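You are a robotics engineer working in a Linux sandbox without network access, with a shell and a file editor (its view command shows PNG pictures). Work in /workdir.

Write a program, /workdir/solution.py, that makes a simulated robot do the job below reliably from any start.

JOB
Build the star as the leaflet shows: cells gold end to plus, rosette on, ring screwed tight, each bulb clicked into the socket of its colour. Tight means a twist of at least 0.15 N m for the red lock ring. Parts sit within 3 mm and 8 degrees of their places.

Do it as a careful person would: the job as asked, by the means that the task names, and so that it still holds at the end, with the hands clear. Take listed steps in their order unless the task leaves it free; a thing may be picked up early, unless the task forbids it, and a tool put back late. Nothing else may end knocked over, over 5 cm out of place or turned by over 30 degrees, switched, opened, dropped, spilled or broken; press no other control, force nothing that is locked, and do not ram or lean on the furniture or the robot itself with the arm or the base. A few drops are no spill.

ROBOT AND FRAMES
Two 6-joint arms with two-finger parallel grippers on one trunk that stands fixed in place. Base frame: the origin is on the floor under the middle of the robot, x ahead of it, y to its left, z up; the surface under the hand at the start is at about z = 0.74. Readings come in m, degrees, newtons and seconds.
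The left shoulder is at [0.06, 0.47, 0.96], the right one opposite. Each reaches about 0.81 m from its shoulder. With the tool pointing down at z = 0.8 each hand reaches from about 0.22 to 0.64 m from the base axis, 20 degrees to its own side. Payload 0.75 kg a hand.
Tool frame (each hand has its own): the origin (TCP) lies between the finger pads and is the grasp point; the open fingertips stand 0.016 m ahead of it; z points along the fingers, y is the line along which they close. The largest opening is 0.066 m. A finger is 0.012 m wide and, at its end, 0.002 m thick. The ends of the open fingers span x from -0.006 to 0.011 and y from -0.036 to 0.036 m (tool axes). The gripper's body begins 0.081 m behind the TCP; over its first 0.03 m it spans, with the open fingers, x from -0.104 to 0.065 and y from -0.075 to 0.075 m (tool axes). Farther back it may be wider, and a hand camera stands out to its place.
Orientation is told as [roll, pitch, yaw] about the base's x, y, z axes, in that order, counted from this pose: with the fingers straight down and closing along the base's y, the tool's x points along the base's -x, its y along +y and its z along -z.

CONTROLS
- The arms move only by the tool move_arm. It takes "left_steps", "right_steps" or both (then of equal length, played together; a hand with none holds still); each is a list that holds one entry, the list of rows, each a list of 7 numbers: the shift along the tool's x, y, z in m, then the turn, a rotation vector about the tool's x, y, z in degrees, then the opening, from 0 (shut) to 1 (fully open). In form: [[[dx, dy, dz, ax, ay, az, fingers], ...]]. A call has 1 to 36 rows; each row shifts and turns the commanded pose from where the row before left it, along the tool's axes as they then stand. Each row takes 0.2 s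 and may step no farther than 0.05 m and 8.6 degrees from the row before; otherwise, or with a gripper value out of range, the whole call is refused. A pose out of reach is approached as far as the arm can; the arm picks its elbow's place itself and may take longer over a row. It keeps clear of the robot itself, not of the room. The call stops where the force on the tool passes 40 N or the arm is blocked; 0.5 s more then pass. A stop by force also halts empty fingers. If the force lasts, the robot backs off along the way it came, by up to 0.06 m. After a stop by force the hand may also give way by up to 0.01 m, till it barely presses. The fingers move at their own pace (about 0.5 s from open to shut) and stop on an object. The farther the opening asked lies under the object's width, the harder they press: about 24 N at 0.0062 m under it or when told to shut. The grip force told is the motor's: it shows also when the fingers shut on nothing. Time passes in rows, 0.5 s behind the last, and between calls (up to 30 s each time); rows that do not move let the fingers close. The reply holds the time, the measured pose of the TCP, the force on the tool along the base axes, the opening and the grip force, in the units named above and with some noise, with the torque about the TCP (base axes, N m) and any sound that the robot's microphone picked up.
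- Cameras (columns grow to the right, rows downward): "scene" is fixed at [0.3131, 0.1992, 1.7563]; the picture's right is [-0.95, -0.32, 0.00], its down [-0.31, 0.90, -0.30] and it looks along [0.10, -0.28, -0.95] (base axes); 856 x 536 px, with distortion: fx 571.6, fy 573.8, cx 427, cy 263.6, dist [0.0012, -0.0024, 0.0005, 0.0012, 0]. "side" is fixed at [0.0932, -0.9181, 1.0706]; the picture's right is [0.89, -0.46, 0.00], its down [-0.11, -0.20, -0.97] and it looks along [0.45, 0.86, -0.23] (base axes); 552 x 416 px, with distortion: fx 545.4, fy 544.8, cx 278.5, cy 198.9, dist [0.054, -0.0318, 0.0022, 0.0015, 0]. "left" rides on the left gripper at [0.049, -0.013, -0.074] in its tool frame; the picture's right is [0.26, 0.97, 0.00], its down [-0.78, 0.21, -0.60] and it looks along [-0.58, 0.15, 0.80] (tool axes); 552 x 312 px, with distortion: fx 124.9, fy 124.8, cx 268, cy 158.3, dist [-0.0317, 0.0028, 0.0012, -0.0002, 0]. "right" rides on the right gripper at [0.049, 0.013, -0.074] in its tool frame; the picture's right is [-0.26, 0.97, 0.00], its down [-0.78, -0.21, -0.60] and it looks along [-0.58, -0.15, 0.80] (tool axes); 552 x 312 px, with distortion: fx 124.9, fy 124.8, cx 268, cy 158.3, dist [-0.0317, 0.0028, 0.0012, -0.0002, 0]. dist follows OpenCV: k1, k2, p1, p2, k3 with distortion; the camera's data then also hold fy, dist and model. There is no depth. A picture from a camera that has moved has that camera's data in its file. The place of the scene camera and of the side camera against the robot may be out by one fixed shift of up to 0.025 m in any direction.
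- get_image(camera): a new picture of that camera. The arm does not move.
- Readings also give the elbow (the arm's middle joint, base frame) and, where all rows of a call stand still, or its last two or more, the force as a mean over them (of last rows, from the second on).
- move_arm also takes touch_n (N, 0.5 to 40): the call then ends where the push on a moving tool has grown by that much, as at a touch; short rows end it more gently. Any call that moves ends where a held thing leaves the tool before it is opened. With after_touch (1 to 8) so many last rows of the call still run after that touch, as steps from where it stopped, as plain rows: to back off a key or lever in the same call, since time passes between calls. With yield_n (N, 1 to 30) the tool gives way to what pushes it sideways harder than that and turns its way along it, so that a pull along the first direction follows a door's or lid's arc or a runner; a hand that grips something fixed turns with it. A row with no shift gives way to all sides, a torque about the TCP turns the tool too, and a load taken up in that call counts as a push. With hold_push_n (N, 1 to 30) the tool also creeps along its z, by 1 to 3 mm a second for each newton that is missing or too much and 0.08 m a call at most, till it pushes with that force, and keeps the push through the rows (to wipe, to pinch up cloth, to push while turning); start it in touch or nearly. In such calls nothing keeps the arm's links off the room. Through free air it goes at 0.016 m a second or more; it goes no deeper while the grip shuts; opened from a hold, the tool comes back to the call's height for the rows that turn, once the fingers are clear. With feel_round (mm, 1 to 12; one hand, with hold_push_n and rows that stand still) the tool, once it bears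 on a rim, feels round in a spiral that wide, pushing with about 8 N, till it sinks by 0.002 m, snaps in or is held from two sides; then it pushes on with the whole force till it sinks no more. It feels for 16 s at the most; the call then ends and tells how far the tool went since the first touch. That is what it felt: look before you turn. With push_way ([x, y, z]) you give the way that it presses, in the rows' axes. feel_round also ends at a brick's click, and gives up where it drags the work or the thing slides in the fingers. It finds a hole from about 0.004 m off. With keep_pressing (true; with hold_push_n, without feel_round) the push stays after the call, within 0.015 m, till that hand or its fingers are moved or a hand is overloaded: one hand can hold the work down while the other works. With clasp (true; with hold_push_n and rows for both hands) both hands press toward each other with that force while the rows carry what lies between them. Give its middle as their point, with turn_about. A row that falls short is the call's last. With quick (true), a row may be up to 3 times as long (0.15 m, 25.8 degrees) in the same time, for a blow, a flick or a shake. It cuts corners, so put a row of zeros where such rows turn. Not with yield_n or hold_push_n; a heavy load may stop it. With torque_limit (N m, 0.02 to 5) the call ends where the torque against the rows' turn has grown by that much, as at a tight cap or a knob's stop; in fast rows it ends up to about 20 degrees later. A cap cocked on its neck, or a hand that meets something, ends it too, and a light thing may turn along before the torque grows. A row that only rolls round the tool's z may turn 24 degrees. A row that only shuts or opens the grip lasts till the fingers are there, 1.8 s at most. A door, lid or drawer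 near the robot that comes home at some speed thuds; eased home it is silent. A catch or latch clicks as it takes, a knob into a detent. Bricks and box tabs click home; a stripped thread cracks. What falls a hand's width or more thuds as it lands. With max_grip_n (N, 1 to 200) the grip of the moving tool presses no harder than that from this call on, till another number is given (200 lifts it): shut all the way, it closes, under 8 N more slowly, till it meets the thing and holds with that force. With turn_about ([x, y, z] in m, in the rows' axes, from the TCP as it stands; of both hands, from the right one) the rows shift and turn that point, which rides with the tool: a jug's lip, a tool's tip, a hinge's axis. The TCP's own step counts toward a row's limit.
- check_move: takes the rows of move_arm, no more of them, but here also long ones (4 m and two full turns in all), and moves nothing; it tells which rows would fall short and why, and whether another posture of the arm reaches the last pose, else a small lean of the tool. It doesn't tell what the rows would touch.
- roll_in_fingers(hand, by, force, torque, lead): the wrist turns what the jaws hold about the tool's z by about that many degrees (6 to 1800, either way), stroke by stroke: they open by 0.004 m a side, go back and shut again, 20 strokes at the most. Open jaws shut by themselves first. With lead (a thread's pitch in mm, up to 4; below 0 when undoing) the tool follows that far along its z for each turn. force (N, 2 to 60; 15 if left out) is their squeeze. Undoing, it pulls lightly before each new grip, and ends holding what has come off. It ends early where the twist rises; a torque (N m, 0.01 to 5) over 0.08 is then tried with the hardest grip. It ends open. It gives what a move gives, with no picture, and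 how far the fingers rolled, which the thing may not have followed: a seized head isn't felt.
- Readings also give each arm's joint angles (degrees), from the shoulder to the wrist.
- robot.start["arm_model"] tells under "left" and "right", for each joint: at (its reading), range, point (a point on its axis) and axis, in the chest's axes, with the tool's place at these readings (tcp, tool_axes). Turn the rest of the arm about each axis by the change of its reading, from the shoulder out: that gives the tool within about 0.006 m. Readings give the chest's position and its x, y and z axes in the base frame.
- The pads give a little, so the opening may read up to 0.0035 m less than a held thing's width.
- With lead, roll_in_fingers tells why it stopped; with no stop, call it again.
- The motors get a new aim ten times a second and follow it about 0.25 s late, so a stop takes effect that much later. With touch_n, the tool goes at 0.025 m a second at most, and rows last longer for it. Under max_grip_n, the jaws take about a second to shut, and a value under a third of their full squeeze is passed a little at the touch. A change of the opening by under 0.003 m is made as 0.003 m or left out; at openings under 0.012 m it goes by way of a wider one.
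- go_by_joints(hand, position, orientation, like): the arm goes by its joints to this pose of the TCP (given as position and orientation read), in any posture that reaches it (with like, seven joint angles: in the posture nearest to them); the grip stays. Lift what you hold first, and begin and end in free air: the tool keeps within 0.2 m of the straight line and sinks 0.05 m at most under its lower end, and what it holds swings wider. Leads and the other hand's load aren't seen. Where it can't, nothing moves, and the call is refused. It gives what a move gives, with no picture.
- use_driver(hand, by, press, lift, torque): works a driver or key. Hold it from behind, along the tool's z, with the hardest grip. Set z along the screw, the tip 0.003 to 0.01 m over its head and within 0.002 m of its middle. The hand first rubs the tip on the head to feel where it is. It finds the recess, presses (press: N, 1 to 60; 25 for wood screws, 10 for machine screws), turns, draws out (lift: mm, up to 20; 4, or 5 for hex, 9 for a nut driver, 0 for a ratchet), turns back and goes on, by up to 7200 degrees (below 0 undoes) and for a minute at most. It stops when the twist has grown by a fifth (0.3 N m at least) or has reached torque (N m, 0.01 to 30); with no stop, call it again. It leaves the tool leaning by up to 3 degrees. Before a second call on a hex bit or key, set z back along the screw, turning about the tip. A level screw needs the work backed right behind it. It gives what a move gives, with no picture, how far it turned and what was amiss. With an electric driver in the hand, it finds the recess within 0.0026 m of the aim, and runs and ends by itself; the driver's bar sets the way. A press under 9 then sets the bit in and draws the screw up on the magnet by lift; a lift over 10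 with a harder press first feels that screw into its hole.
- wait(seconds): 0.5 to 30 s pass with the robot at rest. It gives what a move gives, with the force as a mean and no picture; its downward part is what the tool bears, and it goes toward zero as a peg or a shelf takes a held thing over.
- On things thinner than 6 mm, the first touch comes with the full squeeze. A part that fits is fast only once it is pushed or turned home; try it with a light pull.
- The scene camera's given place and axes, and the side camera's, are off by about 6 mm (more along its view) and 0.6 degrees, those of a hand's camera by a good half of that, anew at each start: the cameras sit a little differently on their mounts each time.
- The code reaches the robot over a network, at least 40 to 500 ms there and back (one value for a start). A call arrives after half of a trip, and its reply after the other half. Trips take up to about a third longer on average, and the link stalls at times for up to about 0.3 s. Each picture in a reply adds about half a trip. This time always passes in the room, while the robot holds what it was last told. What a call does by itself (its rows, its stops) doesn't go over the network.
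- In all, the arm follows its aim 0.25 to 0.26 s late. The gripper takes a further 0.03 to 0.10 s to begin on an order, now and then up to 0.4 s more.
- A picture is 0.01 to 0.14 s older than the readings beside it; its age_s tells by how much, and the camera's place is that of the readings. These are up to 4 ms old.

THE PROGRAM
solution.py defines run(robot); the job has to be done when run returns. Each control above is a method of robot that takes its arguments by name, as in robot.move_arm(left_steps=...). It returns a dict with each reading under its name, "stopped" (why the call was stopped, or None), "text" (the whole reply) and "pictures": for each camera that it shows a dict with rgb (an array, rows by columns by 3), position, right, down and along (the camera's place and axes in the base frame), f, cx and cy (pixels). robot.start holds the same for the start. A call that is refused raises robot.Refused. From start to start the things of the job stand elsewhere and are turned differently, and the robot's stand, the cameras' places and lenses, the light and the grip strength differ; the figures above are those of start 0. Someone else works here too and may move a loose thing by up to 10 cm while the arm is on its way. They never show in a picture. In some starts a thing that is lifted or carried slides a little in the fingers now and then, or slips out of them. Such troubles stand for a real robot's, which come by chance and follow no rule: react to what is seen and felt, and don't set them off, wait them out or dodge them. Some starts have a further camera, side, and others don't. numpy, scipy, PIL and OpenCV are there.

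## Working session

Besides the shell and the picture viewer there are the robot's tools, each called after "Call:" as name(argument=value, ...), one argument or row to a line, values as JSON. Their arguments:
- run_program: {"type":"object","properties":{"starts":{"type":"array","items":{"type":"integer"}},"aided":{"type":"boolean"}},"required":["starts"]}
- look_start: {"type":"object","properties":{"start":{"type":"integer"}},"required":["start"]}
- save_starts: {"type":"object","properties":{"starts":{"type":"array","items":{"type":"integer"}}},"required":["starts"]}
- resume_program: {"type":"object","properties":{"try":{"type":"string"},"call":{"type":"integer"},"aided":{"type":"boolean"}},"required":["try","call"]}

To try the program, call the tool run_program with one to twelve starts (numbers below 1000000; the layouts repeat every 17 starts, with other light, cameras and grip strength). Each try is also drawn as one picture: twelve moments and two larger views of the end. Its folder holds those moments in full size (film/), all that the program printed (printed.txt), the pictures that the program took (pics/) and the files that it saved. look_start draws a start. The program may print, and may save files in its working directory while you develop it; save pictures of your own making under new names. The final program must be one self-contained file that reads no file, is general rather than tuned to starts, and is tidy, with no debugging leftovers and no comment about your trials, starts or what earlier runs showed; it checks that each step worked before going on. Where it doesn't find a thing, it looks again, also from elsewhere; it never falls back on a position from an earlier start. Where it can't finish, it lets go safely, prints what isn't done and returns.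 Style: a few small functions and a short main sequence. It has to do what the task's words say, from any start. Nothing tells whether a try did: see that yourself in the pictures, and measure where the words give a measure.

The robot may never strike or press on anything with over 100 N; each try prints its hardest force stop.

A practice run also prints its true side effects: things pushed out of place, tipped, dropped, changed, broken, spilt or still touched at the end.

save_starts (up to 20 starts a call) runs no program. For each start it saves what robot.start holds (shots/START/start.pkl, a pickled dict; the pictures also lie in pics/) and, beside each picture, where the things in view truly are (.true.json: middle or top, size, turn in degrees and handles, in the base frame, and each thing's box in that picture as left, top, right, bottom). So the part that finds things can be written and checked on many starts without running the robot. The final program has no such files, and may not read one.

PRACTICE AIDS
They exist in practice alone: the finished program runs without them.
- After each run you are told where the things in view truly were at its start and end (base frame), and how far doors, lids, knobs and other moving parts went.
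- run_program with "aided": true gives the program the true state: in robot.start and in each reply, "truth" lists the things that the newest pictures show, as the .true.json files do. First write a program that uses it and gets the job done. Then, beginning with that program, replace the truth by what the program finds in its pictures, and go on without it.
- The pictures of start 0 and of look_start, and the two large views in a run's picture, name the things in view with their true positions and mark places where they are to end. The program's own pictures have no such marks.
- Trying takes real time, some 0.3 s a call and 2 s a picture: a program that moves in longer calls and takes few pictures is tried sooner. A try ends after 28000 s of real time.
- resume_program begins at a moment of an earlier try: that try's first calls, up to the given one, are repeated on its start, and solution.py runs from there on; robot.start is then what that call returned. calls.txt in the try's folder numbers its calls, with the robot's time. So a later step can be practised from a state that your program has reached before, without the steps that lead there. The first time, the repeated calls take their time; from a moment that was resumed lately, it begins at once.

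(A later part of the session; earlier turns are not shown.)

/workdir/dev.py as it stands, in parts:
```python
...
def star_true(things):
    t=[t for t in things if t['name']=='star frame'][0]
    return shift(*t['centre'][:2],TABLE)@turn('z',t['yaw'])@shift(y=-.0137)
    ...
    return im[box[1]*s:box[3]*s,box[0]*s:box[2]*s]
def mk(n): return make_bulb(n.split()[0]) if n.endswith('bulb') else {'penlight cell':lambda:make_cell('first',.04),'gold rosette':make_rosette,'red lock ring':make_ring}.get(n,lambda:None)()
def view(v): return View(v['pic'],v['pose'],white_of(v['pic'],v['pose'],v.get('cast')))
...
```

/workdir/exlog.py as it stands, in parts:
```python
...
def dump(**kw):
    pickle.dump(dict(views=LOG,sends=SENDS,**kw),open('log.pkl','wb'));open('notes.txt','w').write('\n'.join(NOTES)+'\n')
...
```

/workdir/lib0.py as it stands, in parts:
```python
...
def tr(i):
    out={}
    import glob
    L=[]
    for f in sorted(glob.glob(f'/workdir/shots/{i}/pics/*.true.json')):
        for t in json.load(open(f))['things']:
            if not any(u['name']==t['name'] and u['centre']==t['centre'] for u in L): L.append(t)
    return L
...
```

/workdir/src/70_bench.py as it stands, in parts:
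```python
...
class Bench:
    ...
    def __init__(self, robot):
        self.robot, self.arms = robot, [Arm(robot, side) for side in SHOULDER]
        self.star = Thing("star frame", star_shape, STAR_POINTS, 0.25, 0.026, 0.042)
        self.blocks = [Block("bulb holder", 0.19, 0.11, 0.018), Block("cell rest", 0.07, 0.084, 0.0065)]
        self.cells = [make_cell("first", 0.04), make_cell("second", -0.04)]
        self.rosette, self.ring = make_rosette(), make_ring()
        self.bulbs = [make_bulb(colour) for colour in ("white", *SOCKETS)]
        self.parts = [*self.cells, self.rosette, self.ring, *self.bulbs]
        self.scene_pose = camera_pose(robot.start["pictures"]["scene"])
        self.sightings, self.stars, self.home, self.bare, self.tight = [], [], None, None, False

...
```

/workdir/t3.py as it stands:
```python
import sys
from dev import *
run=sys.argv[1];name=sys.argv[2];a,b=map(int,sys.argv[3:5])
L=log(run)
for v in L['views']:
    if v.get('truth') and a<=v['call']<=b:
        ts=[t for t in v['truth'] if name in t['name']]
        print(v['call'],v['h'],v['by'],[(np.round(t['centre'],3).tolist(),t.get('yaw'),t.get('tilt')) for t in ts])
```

```bash
cd /workdir && awk '/tighten the ring/,/fit the white/' runs/066_start402/notes.txt | sed 's/  */ /g' | cut -c1-170; python3 t3.py 066_start402 ring 255 305 | cut -c1-90; python3 t3.py 066_start402 star 255 305| cut -c1-90; for r in runs/049_* runs/050_* runs/066_*; do echo $r $(grep -h "\]   ring" $r/notes.txt | tail -1 | awk '{print $NF}') $(grep -h "stroke" $r/notes.txt | sed 's/.*\] -\?[0-9.]* \(-\?[0-9.]*\) \[.*/\1/' | tr '\n' ' ') $(grep -h "twists" $r/notes.txt | sed 's/  */ /g; s/.*twists//; s/\] \[[^]]*\]/]/' | cut -c1-80); done
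```

```text
[227] ===== tighten the ring
[230] close ring 0.75 0.94 [ 0. -0.1 5.5 0. 0. -0. ]
[234] ring 9.5 [ 2.1 0.4 24.1] 32.9
[236] stroke [ 0.8 3.2 21.9] 134.0 0.05 []
[243] close ring 0.78 0.94 [ 0.3 -0.1 3.6 0. 0. -0. ]
[247] ring 7.6 [ 1. -0. 21.9] 32.7
[249] stroke [ 0.2 1.1 19.7] 135.0 0.01 []
[256] close ring 0.73 0.92 [ 0.3 0. 1.3 0. 0. -0. ]
[260] ring 5.3 [ 0.4 0.4 20.1] 32.6
[262] stroke [ 0.1 1.8 17.7] 135.0 0.05 []
[269] close ring 0.84 0.95 [ 0.1 0.1 -2.2 0. 0. -0. ]
[273] ring 1.8 [ 0.3 0.1 16. ] 33.1
[275] stroke [-0.3 1.1 13.6] 135.0 0.06 []
[282] close ring 0.84 0.97 [ 0. -0. -3.5 0. -0. -0. ]
[286] ring 0.5 [ 0.1 -0.1 13.9] 32.9
[288] stroke [-0.1 -0.6 13.8] -109.0 -0.21 ['stopped in row 4 (left hand): the torque grew by the amount asked']
[295] twists [0.2 0.34 0.4 0.32 0.35 0.36] [408. 15.9 809.5] [2.9, -4.3, 9.4] []
[298] kept k12
[298] k 12 t 588.2
[300] ===== fit the white bulb
256 left approach [([0.416, 0.014, 0.801], -67.0, 0)]
269 left approach [([0.416, 0.014, 0.799], 25.0, 0)]
282 left approach [([0.416, 0.015, 0.797], 116.0, 0)]
300 scene overview [([0.416, 0.015, 0.796], 87.0, 0)]
303 right approach [([0.416, 0.015, 0.796], 87.0, 0)]
256 left approach [([0.429, 0.017, 0.771], -77.0, 0)]
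269 left approach [([0.43, 0.018, 0.771], -77.0, 0)]
282 left approach [([0.429, 0.018, 0.771], -77.0, 0)]
300 scene overview [([0.43, 0.019, 0.771], -77.0, 0)]
303 right approach [([0.43, 0.019, 0.771], -77.0, 0)]
runs/049_start100 32.7 0.05 0.01 0.02 0.03 -0.06 [0.04 0.09 0.17 0.21 0.27 0.3 0.38 0.47] [-9.8, -15.0, 6.6] []
runs/049_start110 33.0 0.08 0.1 0.08 0.08 -0.08 [0.13 0.2 0.25 0.26 0.31 0.32 0.47 0.57] [-7.1, 8.0, 6.9] []
runs/049_start111 32.2 0.03 0.05 0.03 0.06 -0.27 [0.3 0.4 0.59] [4.8, -6.7, 10.3] []
runs/049_start112 33.0 0.02 0.0 0.03 0.05 -0.14 [0.44 0.64] [4.9, -9.2, 12.4] []
runs/049_start113 29.8 0.02 0.04 0.04 0.02 -0.37 [0.3 0.47 0.6 ] [-9.6, 10.9, 6.9] []
runs/049_start114 32.2 0.02 0.02 -0.02 0.01 -0.23 [0.16 0.24 0.44 0.57] [-11.8, 12.1, 6.5] []
runs/049_start115 33.0 0.04 0.01 0.04 0.06 -0.05 [0.22 0.28 0.34 0.4 0.43] [12.7, -16.5, 12.5] []
runs/049_start116 23.6 0.01 0.05 0.04 0.04 -0.12 -0.09 [0.18 0.22 0.3 0.33 0.21 0.18 0.21 0.12] [3.0, -3.7, 9.8] [] [0.35 0.47] [11.1, -15.2, 12.4] []
runs/049_start225 33.3 0.08 0.06 0.04 0.05 -0.23 [0.23 0.31 0.39 0.43] [13.2, 16.9, 13.2] []
runs/050_start120 32.9 0.08 -0.03 0.01 0.01 -0.3 [0.25 0.38 0.57] [3.2, -3.0, 9.9] []
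runs/050_start124 26.7 0.03 0.0 -0.03 0.02 -0.3 [0.32 0.42 0.5 ] [3.0, -5.3, 10.5] []
runs/050_start125 32.5 0.05 0.05 0.08 0.09 -0.1 [0.31 0.4 0.56] [11.1, 12.7, 13.5] []
runs/050_start126 22.8 0.07 -0.04 0.02 0.01 -0.28 [0.35 0.5 ] [-1.6, 0.3, 9.7] []
runs/050_start127 33.0 0.05 0.08 0.04 -0.01 -0.11 [0.23 0.37 0.43] [-2.7, 0.9, 9.8] []
runs/050_start128 32.2 0.05 -0.0 0.02 0.04 -0.03 [0. 0.12 0.14 0.26 0.27 0.38 0.49] [-9.5, 10.3, 7.4] []
runs/050_start129 32.3 0.06 0.0 0.03 0.06 -0.11 [0.15 0.26 0.3 0.36 0.41] [-1.4, -0.6, 10.3] []
runs/050_start130 33.0 0.04 -0.0 0.07 0.05 -0.21 [0.33 0.37 0.48] [4.1, -8.1, 12.5] []
runs/050_start132 33.1 0.03 0.01 0.06 0.05 -0.36 [0.34 0.61 0.72] [1.8, -1.3, 8.7] []
runs/050_start133 28.7 0.04 -0.01 0.02 0.04 -0.46 [0.24 0.39 0.57] [3.5, -7.3, 10.6] []
runs/050_start134
runs/050_start136
runs/066_start203 32.8 0.04 0.03 0.12 0.07 -0.21 [0.25 0.35 0.43] [10.3, -15.2, 13.7] []
runs/066_start233 28.9 0.02 0.01 0.06 0.03 -0.07 [0.03 0.1 0.12 0.2 0.27 0.34 0.45 0.51] [15.2, -17.9, 12.0] []
runs/066_start236 27.8 0.06 0.07 0.04 0.07 -0.32 [0.31 0.54 0.61] [11.9, 15.5, 12.4] []
runs/066_start242 23.4 0.06 0.02 0.05 0.07 -0.11 [0.48 0.5 ] [5.6, 6.1, 11.4] []
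runs/066_start263 33.7 0.06 0.05 0.01 0.08 -0.21 [0.51 0.8 ] [-10.2, 11.1, 8.4] []
runs/066_start267 33.2 0.03 0.05 0.06 0.05 -0.33 [0.32 0.4 0.59] [7.6, 7.5, 11.9] []
runs/066_start288 29.8 0.04 0.04 0.08 0.04 -0.23 [0.59 0.71] [-1.7, -0.3, 9.6] []
runs/066_start294 33.1 -0.0 0.04 0.01 0.03 -0.22 [0.13 0.25 0.39 0.5 ] [2.5, -3.9, 10.4] []
runs/066_start322 31.2 0.02 0.09 0.09 0.1 -0.05 [0.48 0.64] [-11.7, 13.3, 8.2] []
runs/066_start402 32.9 0.05 0.01 0.05 0.06 -0.21 [0.2 0.34 0.4 0.32 0.35 0.36] [2.9, -4.3, 9.4] []
runs/066_start415 32.2 -0.02 0.03 0.02 0.06 -0.2 [0.19 0.24 0.38 0.45] [7.0, -10.6, 11.9] []
runs/066_start416 33.0 0.07 0.06 0.06 0.06 -0.34 [0.39 0.49] [-0.7, 0.5, 9.9] []
```

```bash
cd /workdir && cat simplan.py spsum.py
```

```text
import sys,time
from dev import *
import dev
G=dev.__dict__
def fake(i):
    class R: start=st(0);Refused=KeyError
    b=Bench(R);T=tr(i);b.star.pose=star_true(T);b.stars=[1];b.bare=np.True_
    for k in b.blocks:
        t=[t for t in T if t['name']==k.name]
        if t: k.pose=shift(*t[0]['centre'][:2],TABLE)@turn('z',t[0]['yaw'])
    cells=[t for t in T if t['name']=='penlight cell']
    for p in b.parts:
        t=cells.pop() if 'cell' in p.name else ([t for t in T if p.name in t['name']] or [None])[0]
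        if t is None: t=dict(centre=[.6,.45,.746],yaw=0,tilt=95)
        c=t['centre']
        if p.bore: p.pose=shift(*c[:2],TABLE)
        elif 'cell' in p.name: p.pose=shift(*c)@turn('z',t['yaw'])@turn('y',90)
        elif t['tilt']==0: p.pose=shift(*c)
        else: p.pose=shift(*c[:2])@turn('z',t['yaw']+77)@p.rests[1]
    return b
OUT=[]
def note(*a): pass
G['note']=note;G['residuals']=lambda b:None
Bench.survey=Bench.calibrate=lambda self:None
def el(a,tool):
    q=a.solve(tool)
    if q[2]<42: OUT.append(f'E{q[2]:.0f}!')
def pick(b,p,g): g.arm.load=p;g.arm.g=g;g.arm.held=inv(grip_pose(p,g.attitude,g.width)[0])@p.pose;el(g.arm,grip_pose(p,g.attitude,g.width)[0])
def lay_down(b,a,rest): OUT.append(f'{a.load.name[:3]}>{a.side[0]}({rest[0,3]:.2f},{rest[1,3]:.2f})');el(a,placing(a,a.held,a.g.width,rest,b.relief(a.load))[1]@inv(a.held));a.load.pose=rest
def push_home(b,a):
    p=a.load;g=a.g;held=inv(grip_pose(p,g.attitude,g.width)[0])@p.pose
    c,t=placing(a,held,g.width,b.star.pose@p.seat,b.relief(p));el(a,t@inv(held));OUT.append(f'[{p.name[:3]} {a.side[0]}{g.attitude[1]} {g.cost:.0f}+{c:.0f}]'.replace(' ','_'))
def check_seat(b,p,v): p.seated=True;b.set_star(b.star.pose)
def grip(b,t,g): el(g.arm,grip_pose(t,g.attitude,g.width)[0]);OUT.append(f'STAR {g.arm.side[0]}{g.attitude[:2]}');g.arm.read_q=g.arm.solve(grip_pose(t,g.attitude,g.width)[0])
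def nudge(b,p):
    cost,arm,tool,way,_=plan_push(b.arms,p,b.relief(p));OUT.append(f'NUDGE {p.name[:3]} {cost:.0f}')
    if arm is None: raise Trouble('out of reach')
    way=(way-tool)[:3,3];p.pose=shift(*way/norm(way)*.04)@p.pose
def tighten(b): b.tight=True
Arm.ease=lambda s:None;Arm.look=lambda s:None;Arm.follow=lambda s,p:None
G.update(pick=pick,lay_down=lay_down,push_home=push_home,check_seat=check_seat,grip=grip,release=lambda a:None,nudge=nudge,tighten=tighten,let_go=lambda b:None)
def play(b):
    tries=Counter()
    while steps_left(b) and max(tries.values(),default=0)<12:
        h=b.home;do_next(b,tries)
        if b.home is not h: h=b.home;OUT.append(f'->({h[0,3]:.3f},{h[1,3]:.3f},{(bearing(h[:,0])+18-bearing(SHOULDER["right"]-h[:3,3])+36)%72-36:.0f}) blocks:{len(in_the_way(b.blocks,swept([h],.003)))}')
    return [n for n,_ in steps_left(b)]
import os
if os.environ.get('OLD'):
    import inspect;src=open('src_old7/60_planning.py').read();exec(src[src.index('def strain'):src.index('def grip_pose')],G);strain=G['strain']
if __name__=='__main__':
  for i in map(int,sys.argv[1:]):
    b=fake(i);OUT.clear();t0=time.time();left=play(b)
    print(i,f'{time.time()-t0:.0f}s',' '.join(OUT),left or '',flush=True)
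import re,sys
for f in sys.argv[1:]:
  print(f)
  for l in open(f):
    w=l.split()+['','']
    print(w[0],w[1],'moves',l.count('>')-l.count('->'),' '.join(re.findall(r'E\d+! \S+|NUDGE \S+|STAR \S+ \S+|While.*|\[.fit.*',l))[:200])
```

```bash
cd /workdir && cat > t13.py <<'EOF'
from dev import *
def lay(i):
    out={}
    for j in (i,i+17,*[k for k in (*range(200,300),*range(400,420)) if k%17==i]):
        for t in tr(j):
            L=out.setdefault(t['name'],[])
            if all(norm(np.subtract(u['centre'],t['centre']))>.01 for u in L): L.append(t)
    return out
if __name__=='__main__':
  LL=[lay(i) for i in range(17)];pickle.dump(LL,open('layouts.pkl','wb'))
  for i,L in enumerate(LL):
    h=L['bulb holder'][0]['centre'];f=lambda n:' '.join(f"({t['centre'][0]:.2f},{t['centre'][1]:.2f}{'^' if t['centre'][2]>.752 and 'star' not in n and 'leaf' not in n else ''})" for t in L.get(n,[]))
    print(i,'H',f('bulb holder'),'R',f('cell rest'),'S',f('star frame'),L['star frame'][0]['yaw'],'ro',f('gold rosette'),'ri',f('red lock ring'),'c',f('penlight cell'),'leaf',f('leaflet'))
EOF
python3 t13.py
```

```text
0 H (0.56,-0.35) R (0.52,0.19) S (0.59,-0.07) 179.0 ro (0.71,0.17) ri (0.57,0.29) c (0.33,0.16) (0.39,0.21) leaf 
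1 H (0.51,-0.20) R (0.47,0.34) S (0.60,0.09) -82.0 ro (0.68,0.34) ri (0.51,0.51) c (0.31,0.24) (0.43,0.46) leaf 
2 H (0.51,-0.35) R (0.47,0.16) S (0.53,-0.04) 180.0 ro (0.66,0.19) ri (0.56,0.36) c (0.28,0.17) (0.50,0.15^) leaf 
3 H (0.51,-0.35) R (0.44,0.20) S (0.46,-0.05) 173.0 ro (0.70,0.26) ri (0.50,0.32) c (0.36,0.23) (0.46,0.18^) leaf 
4 H (0.51,-0.30) R (0.47,0.28) S (0.50,0.00) -1.0 ro (0.70,0.33) ri (0.47,0.47) c (0.30,0.11) (0.51,0.39) leaf 
5 H (0.51,-0.20) R (0.47,0.34) S (0.60,0.11) 97.0 ro (0.62,0.35) ri (0.64,0.50) c (0.36,0.16) (0.44,0.50) leaf 
6 H (0.51,-0.35) R (0.47,0.19) S (0.60,-0.06) -99.0 ro (0.66,0.26) ri (0.44,0.30) c (0.35,-0.03) (0.49,0.29) leaf 
7 H (0.51,-0.40) R (0.47,0.14) S (0.65,-0.10) -10.0 ro (0.71,0.24) ri (0.57,0.29) c (0.38,-0.14) (0.59,0.16) leaf 
8 H (0.51,-0.20) R (0.47,0.34) S (0.64,0.11) 11.0 ro (0.70,0.44) ri (0.28,0.40) c (0.41,0.01) (0.33,0.13) leaf 
9 H (0.51,-0.20) R (0.47,0.34) S (0.62,0.12) 90.0 ro (0.66,0.38) ri (0.62,0.54) c (0.36,0.19) (0.41,0.27) leaf 
10 H (0.51,-0.40) R (0.47,0.14) S (0.59,-0.10) 86.0 ro (0.66,0.17) ri (0.50,0.36) c (0.38,-0.12) (0.61,0.29) leaf 
11 H (0.50,-0.28) R (0.47,0.24) S (0.58,0.01) -89.0 ro (0.68,0.30) ri (0.46,0.41) c (0.39,-0.04) (0.46,0.32) leaf 
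12 H (0.51,-0.40) R (0.47,0.14) S (0.60,-0.08) -89.0 ro (0.65,0.17) ri (0.35,0.26) c (0.39,-0.03) (0.50,0.21) leaf 
13 H (0.51,-0.30) R (0.47,0.24) S (0.60,-0.02) -97.0 ro (0.67,0.25) ri (0.43,0.33) c (0.38,0.01) (0.53,0.41) leaf 
14 H (0.51,-0.30) R (0.47,0.24) S (0.61,0.03) -93.0 ro (0.65,0.34) ri (0.33,0.25) c (0.41,0.09) (0.53,0.33) leaf 
15 H (0.56,-0.25) R (0.44,0.21) S (0.66,0.07) -91.0 ro (0.74,0.38) ri (0.49,0.42) c (0.47,0.10) (0.46,0.26^) leaf 
16 H (0.51,-0.25) R (0.47,0.29) S (0.57,0.05) -90.0 ro (0.62,0.32) ri (0.41,0.41) c (0.40,0.18) (0.72,0.43) leaf 
```

```bash
cd /workdir && ls && wc -l src/*.py && python3 build.py solution.py | grep -v "unused local"; wc -l solution.py; cat mkres.py; cat exrun.py
```

```text
a.pkl
a.txt
b.pkl
b.txt
build.py
cal0.pkl
cal0.py
dev.py
e1.py
e10.py
e11.py
e12.py
e13.py
e14.py
e15.py
e16.py
e17.py
e18.py
e19.py
e2.py
e20.py
e21.py
e22.py
e23.py
e24.py
e25.py
e26.py
e27.py
e3.py
e4.py
e5.py
e6.py
e7.py
e8.py
e9.py
end063.txt
endchk.py
endchk2.py
ev.py
ev2.py
ev3.py
exhelp.py
exlog.py
exparm.py
exrun.py
final.py
fing.py
held.pkl
hv.py
ih.py
ih2.py
inhand.pkl
kin.py
lay.py
layouts.pkl
le.py
lib0.py
mk27.py
mkres.py
mount.pkl
mv.py
nv.py
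pics
res.pkl
runs
sends.py
shots
simplan.py
solution.py
sp_a.txt
sp_b.txt
sp_new.txt
sp_old.txt
spsum.py
src
src_old1
src_old2
src_old3
src_old4
src_old5
src_old6
src_old7
src_old8
src_old9
start0
sv.py
t.py
t10.py
t11.py
t12.py
t13.py
t2.py
t3.py
t4.py
t5.py
t6.py
t7.py
t8.py
t9.py
tails.pkl
tails.py
tmp_ex.py
v
vis0.py
  125 src/10_geometry.py
  177 src/20_vision.py
  196 src/30_shapes.py
  117 src/40_finding.py
  303 src/50_arm.py
  249 src/60_planning.py
   99 src/70_bench.py
  240 src/80_handling.py
  192 src/90_job.py
 1698 total
unused globals set()
unread attrs set()
unused methods set()
1671 lines; longest 120 ; over 120: 0
1671 solution.py
"""mkres.py state.pkl|- exp.py : build solution.py for an experiment, with an embedded state if resumed"""
import sys,base64,glob,pickle
src=''.join(open(f).read() for f in sorted(glob.glob('src/[0-9]*.py')))
st='' if sys.argv[1]=='-' else base64.b64encode(open(sys.argv[1],'rb').read()).decode()
if st: print('resume at call',pickle.load(open(sys.argv[1],'rb'))['n'])
open('solution.py','w').write(src+open('exlog.py').read()+open('exhelp.py').read()+f'\nimport base64\nSTATE=base64.b64decode("{st}")\n'+open(sys.argv[2]).read()+'STOP=lambda b,k:'+(sys.argv[3] if len(sys.argv)>3 else 'False')+'\n')
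compile(open('solution.py').read(),'solution.py','exec')
_run=run;_do_next=do_next;_Bench=Bench;K=[0]
def do_next(b,tries):
    K[0]+=1
    TAG[0]=steps_left(b)[0][0]
    keep(b,f'k{K[0]}',k=K[0]);note('k',K[0],'t',max(a.reply['time'] for a in b.arms))
    if STOP(b,K[0]): let_go(b);raise StopIteration
    if 'HOOK' in globals(): HOOK(b,K[0])
    return _do_next(b,tries)
def run(robot):
    global Bench
    ROBOT[0]=robot;LOUD[0]=False
    gi=robot.get_image
    def get_image(**k):
        r=gi(**k);TR.append((robot._n,k['camera'],r.get('truth'),r.get('time')))
        if 'heard' in r['text']: note('HEARD IN PICTURE',r['text'][-200:])
        return r
    robot.get_image=get_image
    if STATE:
        b,S=restore(robot);K[0]=S['k']-1;Bench=lambda r:b
    try: _run(robot)
    except StopIteration: print('stopped early')
    finally:
        for v in LOG: v['pic']=dict(v['pic'],rgb=cv2.imencode('.png',v['pic']['rgb'])[1])
        dump(truth=TR,base=BASE[0])
TR=[]
```

```bash
cd /workdir && cat src/80_handling.py src/90_job.py
```

```text
# ---------------------------------------------------------------- handling

def squared(held):
    """A pose in the tool's frame after the pads have centred the thing and brought its axis into line."""
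    axis = held[:3, 2] * ([0, 1, 0] if abs(held[1, 2]) > 0.7 else [1, 0, 1])
    pose = from_step([0, 0, 0, *np.degrees(np.cross(held[:3, 2], axis / norm(axis)))]) @ held
    pose[:3, 3] = held[:3, 3] * [1, 0, 1]
    return pose


def in_hand(arm, view):
    """The pose of the held part in the tool's frame, measured anew; as it was if it cannot be made out."""
    if not arm.grips():
        raise Trouble(f"the {arm.load.name} slipped from the fingers")
    swing = 10 if arm.load.socket else 4
    pose = measure_closely(view, arm.load, arm.pose @ arm.held, (0.003, 0.003, 0.003, swing, swing, 0.01))
    return arm.held if pose is None else inv(arm.pose) @ pose


def approach(bench, arm, tool, width):
    """Bring the open hand to stand over a pose, with the other arm out of the way; gives its view."""
    for other in bench.arms:
        if other is not arm:
            other.park()
    arm.width = width
    arm.fingers(width + PLAY)
    arm.travel(shift(*0.04 * way_up(tool)) @ tool)
    return arm.look()


def confirm(view, thing):
    """Measure a thing in a close view, where it has to be about as it was last seen."""
    if isinstance(thing, Part):
        leans = thing.socket or 0.05 < abs(thing.pose[2, 2]) < 0.7
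        pose = measure_closely(view, thing, thing.pose, slack(thing.pose, height=0.002, dip=7 if leans else 1), 0.6)
        pose = pose if shows(view, thing, pose) else None
    else:
        pose = measure(view, thing, thing.pose, height=0.002, dip=1)
    if pose is None or gap(thing.pose, pose) > 0.012:
        raise Trouble(f"the {thing.name} is not where it was")
    thing.pose = pose


def grip(bench, thing, grasp):
    """Measure a thing from close by and shut the fingers on it, a little higher if they catch on something wider."""
    arm = grasp.arm
    note('grip', thing.name, arm.side, grasp.attitude, grasp.width, round(grasp.cost, 1))  # dev
    thing.tried.append(grasp)
    confirm(approach(bench, arm, grip_pose(thing, grasp.attitude, grasp.width)[0], grasp.width), thing)
    tool = grip_pose(thing, grasp.attitude, grasp.width)[0]
    for rise in (0, 0.002):
        arm.descend(shift(z=rise) @ tool, (0.022, 0.009, 0), way_up(tool))
        note('  down', err(arm, tool, PINCH), arm.q.round(), arm.reading('force'))  # dev
        arm.held = squared(inv(arm.pose) @ thing.pose)
        opening = arm.fingers(0)
        if arm.grips():
            return
        arm.fingers(grasp.width + PLAY)
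        note('  shut to', opening)  # dev
        if opening < grasp.width:
            break
    raise Trouble(f"the fingers found no hold on the {thing.name}")


def pick(bench, part, grasp):
    arm = grasp.arm
    grip(bench, part, grasp)
    arm.load, part.clicked = part, False
    arm.lift()
    arm.held = in_hand(arm, arm.look())


def release(arm):
    """Open the fingers a little and draw the hand up and away."""
    arm.load = None
    arm.fingers(arm.width + 0.007)
    arm.lift()


def carry(bench, arm, target, height):
    """Bring the held part to stand over a target; gives the target, spun to suit the hand."""
    cost, target = placing(arm, arm.held, arm.width, target, bench.relief(arm.load))
    note('  carry', round(cost, 1), mm(to_step(target))[:3])  # dev
    if cost == np.inf:
        raise Trouble(f"the hand has no room to put the {arm.load.name}")
    hover = shift(z=height) @ target @ inv(arm.held)
    near = gap(arm.pose, hover) < 0.03 and row_count(arm.pose, hover, 0.1, 30) == 1
    (arm.line if near else arm.travel)(hover)
    return target


def lay_down(bench, arm, rest):
    """Put the held part down in a pose or, if the hand has no room for that, somewhere else."""
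    relief = bench.relief(arm.load)
    rests = [rest, *free_rests(arm.load, arm, relief, bench.bare)[:50]]
    rest = next((pose for pose in rests if placing(arm, arm.held, arm.width, pose, relief)[0] < np.inf), rest)
    rest = carry(bench, arm, rest, 0.03)
    arm.held = in_hand(arm, arm.look())
    arm.descend(rest @ inv(arm.held), (0.01, 0))
    arm.load.pose = rest
    arm.ease()
    release(arm)


def nudge(bench, part):
    """Move a part that cannot be gripped a little way with the fingertips: drag a far one, push any other."""
    arm, relief = bench.nearest(part.pose[:3, 3]), bench.relief(part)
    far = gap(part.pose, shift(*SHOULDER[arm.side])) > 0.7
    _, arm, start, end, force = plan_drag(arm, part, relief) if far else plan_push(bench.arms, part, relief)
    note('nudge', part.name, round(_, 1), arm and mm(to_step(end) - to_step(start))[:3])  # dev
    if arm is None:
        raise Trouble(f"the {part.name} is out of reach")
    approach(bench, arm, start, 0)
    arm.descend(start, (0.022, 0.009, 0), way_up(start))
    note('  down', err(arm, start, PINCH), arm.q.round(), arm.reading('force'))  # dev
    if not force and (arm.pose - start)[2, 3] > 0.004:
        raise Trouble(f"the fingers found no room behind the {part.name}")
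    arm.bear(force)
    note('  borne', err(arm, start, PINCH), arm.q.round(1), arm.aim.round(1), arm.reading('force'))  # dev
    arm.line(end, force)
    note('  end', err(arm, end, PINCH), arm.q.round(), arm.reading('force'))  # dev
    arm.line(between(start, end, 0.85))
    arm.lift()


def line_up(bench, arm):
    """Hover over the held part's seat until the part and the star are as expected; gives the tool's goal."""
    part, star = arm.load, bench.star
    for _ in range(3):
        planned, held = star.pose, arm.held
        seat = inv(planned) @ carry(bench, arm, planned @ part.seat, part.entry + 0.025)
        view = arm.look()
        arm.held = in_hand(arm, view)
        found = (measure(view, mark, planned, level=0.006, height=0.003, dip=0.5)
                 for mark in (part.socket, GLIMPSE) if mark)
        pose = next((pose for pose in found if pose is not None), None)
        note('  hover', pose is not None and mm(to_step(inv(planned @ seat) @ pose @ seat)))  # dev
        pose = measure(bench.scene(), star, planned) if pose is None else pose
        if pose is None:
            break
        bench.set_star(pose)
        if gap(planned @ seat, pose @ seat) < 0.012 and angle_between(held[:3, 2], arm.held[:3, 2]) < 6:
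            return pose @ seat @ inv(arm.held)
    raise Trouble("the star frame is not where it was")


def feel_in(arm, goal):
    """Lower the held part lightly into its seat, feeling about for it if it is blocked; tells whether it went in."""
    def height():
        return (arm.pose - goal)[2, 3]

    entry = arm.load.entry
    arm.descend(goal, (entry + 0.012, entry + 0.003, entry - 0.006))
    note('  in', err(arm, goal, PINCH))  # dev
    if height() > entry - 0.0035:
        arm.rub()
        note('  rubbed', err(arm, goal, PINCH))  # dev
        goal = shift(z=-height()) @ arm.pose
    if height() > entry - 0.0035:
        return False
    arm.hop(goal)
    return height() < 0.009


def press(arm, goal):
    """Push the held part down, harder each time, until it clicks if it should; tells whether to let go of it.

    A cell that is down but has not clicked is left to be pressed in later: it is wedged and would lift the star.
    """
    part = arm.load
    for harder in (0, 5, 10):
        before = err(arm, goal, PINCH)  # dev
        with suppress(Trouble):
            arm.bear(part.push + harder)
        note('  pressed', before, err(arm, goal, PINCH), part.clicked, arm.reading('force'), heard(arm))  # dev
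        arm.ease()
        if part.clicked or part.bore or not arm.grips():
            return True
        if (arm.pose - goal)[2, 3] < -0.006:
            raise Trouble(f"the {part.name} slid up in the fingers")
    return is_lying(part.seat) and (arm.pose - goal)[2, 3] < 0.003


def push_home(bench, arm):
    """Put the held part into its seat and let go of it; if it does not go in, lift it and line it up anew."""
    for _ in range(3):
        goal = line_up(bench, arm)
        if feel_in(arm, goal) and press(arm, goal):
            return release(arm)
        arm.ease()
        arm.lift()
    raise Trouble(f"the {arm.load.name} did not go into its seat")


def pat(bench, arm, part):
    """Press with both fingertips, from two sides, on a rosette or ring that hangs askew on the post."""
    top = (bench.star.pose @ part.seat)[:3, 3] + part.profile[-1, 0] * UP
    for skew in (45, -45):
        tool = pointing(top, bearing(top - SHOULDER[arm.side]) + skew, 0) @ shift(-PINCH[0], 0, -FINGERTIP)
        approach(bench, arm, shift(z=0.02) @ tool, 0.021)
        arm.descend(tool, (0.035, 0.025, 0.015, 0.005, -0.003))
        note('  pat', err(arm, tool))  # dev
        arm.ease()
        arm.lift()


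def press_in(bench, cell):
    """Press a cell that lies loose on its holder with both fingertips, until it clicks or is all the way down."""
    seat, relief = bench.star.pose @ cell.seat, bench.relief(cell)
    tools = [pointing(seat[:3, 3], bearing(seat[:, 2]) + side, tilt) @ shift(-PINCH[0], 0, -FINGERTIP - cell.width / 2)
             for side, tilt in product((90, -90), (0, 10, 20))]
    arm, tool = min(product(bench.arms, tools), key=lambda pair: strain(*pair) + relief.crowding(pair[1], 0.016))
    approach(bench, arm, tool, 0.004)
    arm.descend(tool, (0.022, 0.009, 0.002), way_up(tool))
    for harder in (0, 5, 10):
        if not cell.clicked:
            before = err(arm, tool, PINCH)  # dev
            with suppress(Trouble):
                arm.bear(cell.push + harder)
            cell.clicked = "snap" in arm.reply["text"] or (arm.pose - tool)[2, 3] < 0.001
            note('  pressed in', before, err(arm, tool, PINCH), arm.reading('force'), heard(arm))  # dev
            arm.ease()
    arm.lift()


def let_go(bench):
    """After a mishap, put back what is still held and take the hands away."""
    for arm in bench.arms:
        mishaps = suppress(Trouble, bench.robot.Refused)
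        with mishaps:
            arm.ease()
            if arm.load and arm.grips() and not arm.load.clicked:
                lay_down(bench, arm, arm.load.pose)
        with mishaps:
            if arm.pose[2, 3] < TRAVEL_HEIGHT or arm.opening == 0:
                release(arm)
        with mishaps:
            arm.park()


# --------------------------------------------------------------------- job

# A plan that costs more than this is weighed against a detour.
EASY = 7.0
# The twist, as it reads, at which the ring is well over the 0.15 N m asked.
TIGHT = 0.35


def get_ready(bench):
    for arm in bench.arms:
        arm.find_mount()
    bench.calibrate()


def move_aside(bench, part, plan):
    if plan.grasp is None:
        return nudge(bench, part)
    pick(bench, part, plan.grasp)
    lay_down(bench, plan.grasp.arm, plan.target)


def slide_star(bench):
    """Slide the star, by its post, to where the hands reach all of it; a part in its way is moved first instead."""
    star, loose = bench.star, [part for part in bench.parts if not part.seated]
    path = plan_slide(star, bench.blocks, loose)
    blocking = in_the_way(loose, swept(path, 0.016))
    note('slide', mm(to_step(path[0]))[[0, 1, 5]], mm(to_step(path[-1]))[[0, 1, 5]], [p.name for p in blocking + in_the_way(bench.blocks, swept(path, 0.008))])  # dev
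    if blocking:
        part = max(blocking, key=lambda part: len(grasps(bench.arms, part, bench.relief())))
        plan = plan_detour(bench.arms, part, star.at(path[-1]), bench.relief(part), bench.bare & ~swept(path, 0.02))
        return move_aside(bench, part, plan)
    star.width = bench.ring.width if bench.ring.seated else star.width
    star.floor = HUB_TOP + 0.003 if bench.rosette.seated else star.floor
    steps = [pose @ inv(path[0]) for pose in path]
    costs = {grasp: grasp.cost + max(strain(grasp.arm, step @ grip_pose(star, grasp.attitude, star.width)[0])
                                     for step in steps[3::6]) for grasp in grasps(bench.arms, star, bench.relief())}
    if min(costs.values(), default=np.inf) == np.inf:
        raise Trouble("the star frame is out of reach")
    grasp = min(costs, key=costs.get)
    grip(bench, star, grasp)
    grasp.arm.follow(grasp.arm.path_through([step @ grasp.arm.pose for step in steps]))
    grasp.arm.ease()
    release(grasp.arm)
    star.pose = path[-1]
    bench.calibrate()
    bench.home = path[-1]
    bench.bulbs[1:] = sorted(bench.bulbs[1:], key=lambda bulb: -gap(star.pose @ bulb.seat, shift(*SHOULDER["right"])))
    note('slid', mm(to_step(inv(path[-1]) @ star.pose)));residuals(bench)  # dev


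def check_seat(bench, part, view):
    """Look whether a part is on its seat, and note whether it is fast there."""
    seat = bench.star.pose @ part.seat
    pose = measure_closely(view, part, seat, slack(seat, 0.004, 0.003, 4))
    there = pose is not None and norm((pose - seat)[:3, 3]) < 0.01 or part.clicked and shows(view, part, seat)
    note('  seat', pose is not None and mm(to_step(inv(seat) @ pose)), shows(view, part, seat), there)  # dev
    part.seated = there and (part.clicked or part.bore > 0)
    part.pose = seat if part.seated else pose if there else None


def search(bench, part):
    """Look for a part with the hand cameras, on its seat and over the table, and then near the post."""
    seat = bench.star.pose @ part.seat
    arm = bench.nearest(seat[:3, 3])
    lookout = pointing(seat[:3, 3] + 0.03 * UP, bearing(seat[:3, 3] - SHOULDER[arm.side]), 15)
    view = approach(bench, arm, lookout, 0.05)
    check_seat(bench, part, view)
    if part.pose is None and part.bore and shows(view, part, seat):
        pat(bench, arm, part)
        check_seat(bench, part, approach(bench, arm, lookout, 0.05))
    if part in bench.cells and not part.seated and shows(view, part, part.pose):
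        press_in(bench, part)
        check_seat(bench, part, approach(bench, arm, lookout, 0.05))
    for arm, (reach, heading) in product(bench.arms, ((0.45, -55), (0.45, -25), (0.4, 5), (0.3, -80))):
        if part.pose is None:
            heading *= arm.sign
            lookout = pointing(SHOULDER[arm.side] + polar(reach, heading), heading, 0)
            bench.locate(approach(bench, arm, lookout, 0.05), part)
    if part.pose is None:
        bench.locate(bench.overview(), part, hub=0.02)
    if part.pose is None:
        raise Trouble(f"the {part.name} is not to be seen")


def install(part, bench):
    """Fit a part; if no grip will do for that, bring it to a better place on the table instead."""
    if part.pose is None or gap(part.pose, bench.star.pose @ part.seat) < 0.02:
        search(bench, part)
    if part.seated:
        return
    relief = bench.relief(part)
    plan = plan_fitting(bench.arms, part, bench.star, relief)
    note('plan', part.name, round(plan.cost, 1))  # dev
    if plan.cost > EASY:
        detour = plan_detour(bench.arms, part, bench.star, relief, bench.bare)
        note('detour', round(detour.cost, 1))  # dev
        if detour.cost <= plan.cost:
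            return move_aside(bench, part, detour)
    pick(bench, part, plan.grasp)
    push_home(bench, plan.grasp.arm)
    check_seat(bench, part, plan.grasp.arm.look())
    if not part.seated:
        raise Trouble(f"the {part.name} is not fast on its seat")


def grip_ring(bench, arm, heading):
    """Measure the ring on the post and grip it with the fingertips clear of the rosette; gives its height."""
    star, ring = bench.star, bench.ring
    view = approach(bench, arm, pointing(star.pose[:3, 3] + (POST_TOP + FINGERTIP) * UP, heading, 0), ring.width)
    confirm(view, star)
    bench.set_star(star.pose)
    home = star.pose @ shift(z=HUB_TOP)
    pose = measure_closely(view, ring, shift(z=0.004) @ home, slack(home, level=0.001, height=0.006))
    if not shows(view, ring, pose):
        ring.seated, ring.pose = False, None
        raise Trouble("the ring is not to be seen on the post")
    height = (pose - home)[2, 3]
    arm.descend(pointing(home[:3, 3] + (max(height, 0) + 0.006 + FINGERTIP) * UP, heading, 0), (0.022, 0.009, 0))
    arm.fingers(0)
    note('  ring', round(height * 1e3, 1), mm(to_step(inv(ring.pose) @ arm.pose))[:3], arm.reading('finger_force'))  # dev
    if not arm.grips():
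        raise Trouble("the fingers found no hold on the ring")
    return height


def twist_tight(arm):
    """Bear on the ring, so that the star stays, and twist in small steps; tells whether it got tight."""
    arm.bear(15)
    twists = []
    while len(twists) < 8 and not (len(twists) > 1 and min(twists[-2:]) > TIGHT):
        arm.roll([1.5, 1, 0, 0])
        twists.append(arm.twist())
    note('  twists', np.round(twists, 2), mm(to_step(arm.pose))[:3], arm.reading('force'), heard(arm))  # dev
    return min(twists[-2:]) > TIGHT


def tighten(bench):
    """Screw the ring down in strokes of the wrist until it is tight."""
    post = bench.star.pose[:3, 3]
    arm = bench.nearest(post)
    for _ in range(9):
        height = grip_ring(bench, arm, bearing(post - SHOULDER[arm.side]) + 135)
        arm.bear(3)
        free = arm.roll([10] * 27, torque_limit=0.1)
        note('  stroke', mm(to_step(inv(bench.ring.pose) @ arm.pose))[:3], arm.q[5].round(), round(arm.twist(), 2), heard(arm))  # dev
        bench.tight = not free and twist_tight(arm) and height < 0.005
        arm.ease()
        release(arm)
        if bench.tight:
            bench.ring.seat = shift(z=HUB_TOP)
            return
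        arm.roll([(-135 - arm.read_q[5]) / 14] * 14)
    raise Trouble("the ring does not get tight")


def steps_left(bench):
    """What is still to do, in the leaflet's order, as pairs of a description and a function."""
    def fitting(*parts):
        return [(f"fit the {part.name}", partial(install, part)) for part in parts if not part.seated]

    steps = fitting(*bench.cells, bench.rosette, bench.ring)
    steps += [("tighten the ring", tighten)] * (not bench.tight) + fitting(*bench.bulbs)
    if steps and (bench.home is None or gap(bench.star.pose, bench.home) > 0.04):
        steps.insert(0, ("slide the star into reach", slide_star))
    return [("calibrate the arms", get_ready)] * (not bench.stars) + steps


def do_next(bench, tries):
    """Look at the table and do the next step, with a word about any mishap."""
    name = steps_left(bench)[0][0]
    try:
        if bench.stars:
            bench.survey()
        name, step = steps_left(bench)[0]
        note('=====', name)  # dev
        step(bench)
    except (Trouble, bench.robot.Refused) as trouble:
        print(f"While trying to {name}: {trouble}.")
        note('TROUBLE', trouble)  # dev
        let_go(bench)
    tries[name] += 1


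def run(robot):
    bench, tries = Bench(robot), Counter()
    while steps_left(bench) and max(tries.values(), default=0) < 12:
        do_next(bench, tries)
    let_go(bench)
    left = ", ".join(name for name, _ in steps_left(bench))
    print(f"Not done: {left}." if left else "The star is built.")
```

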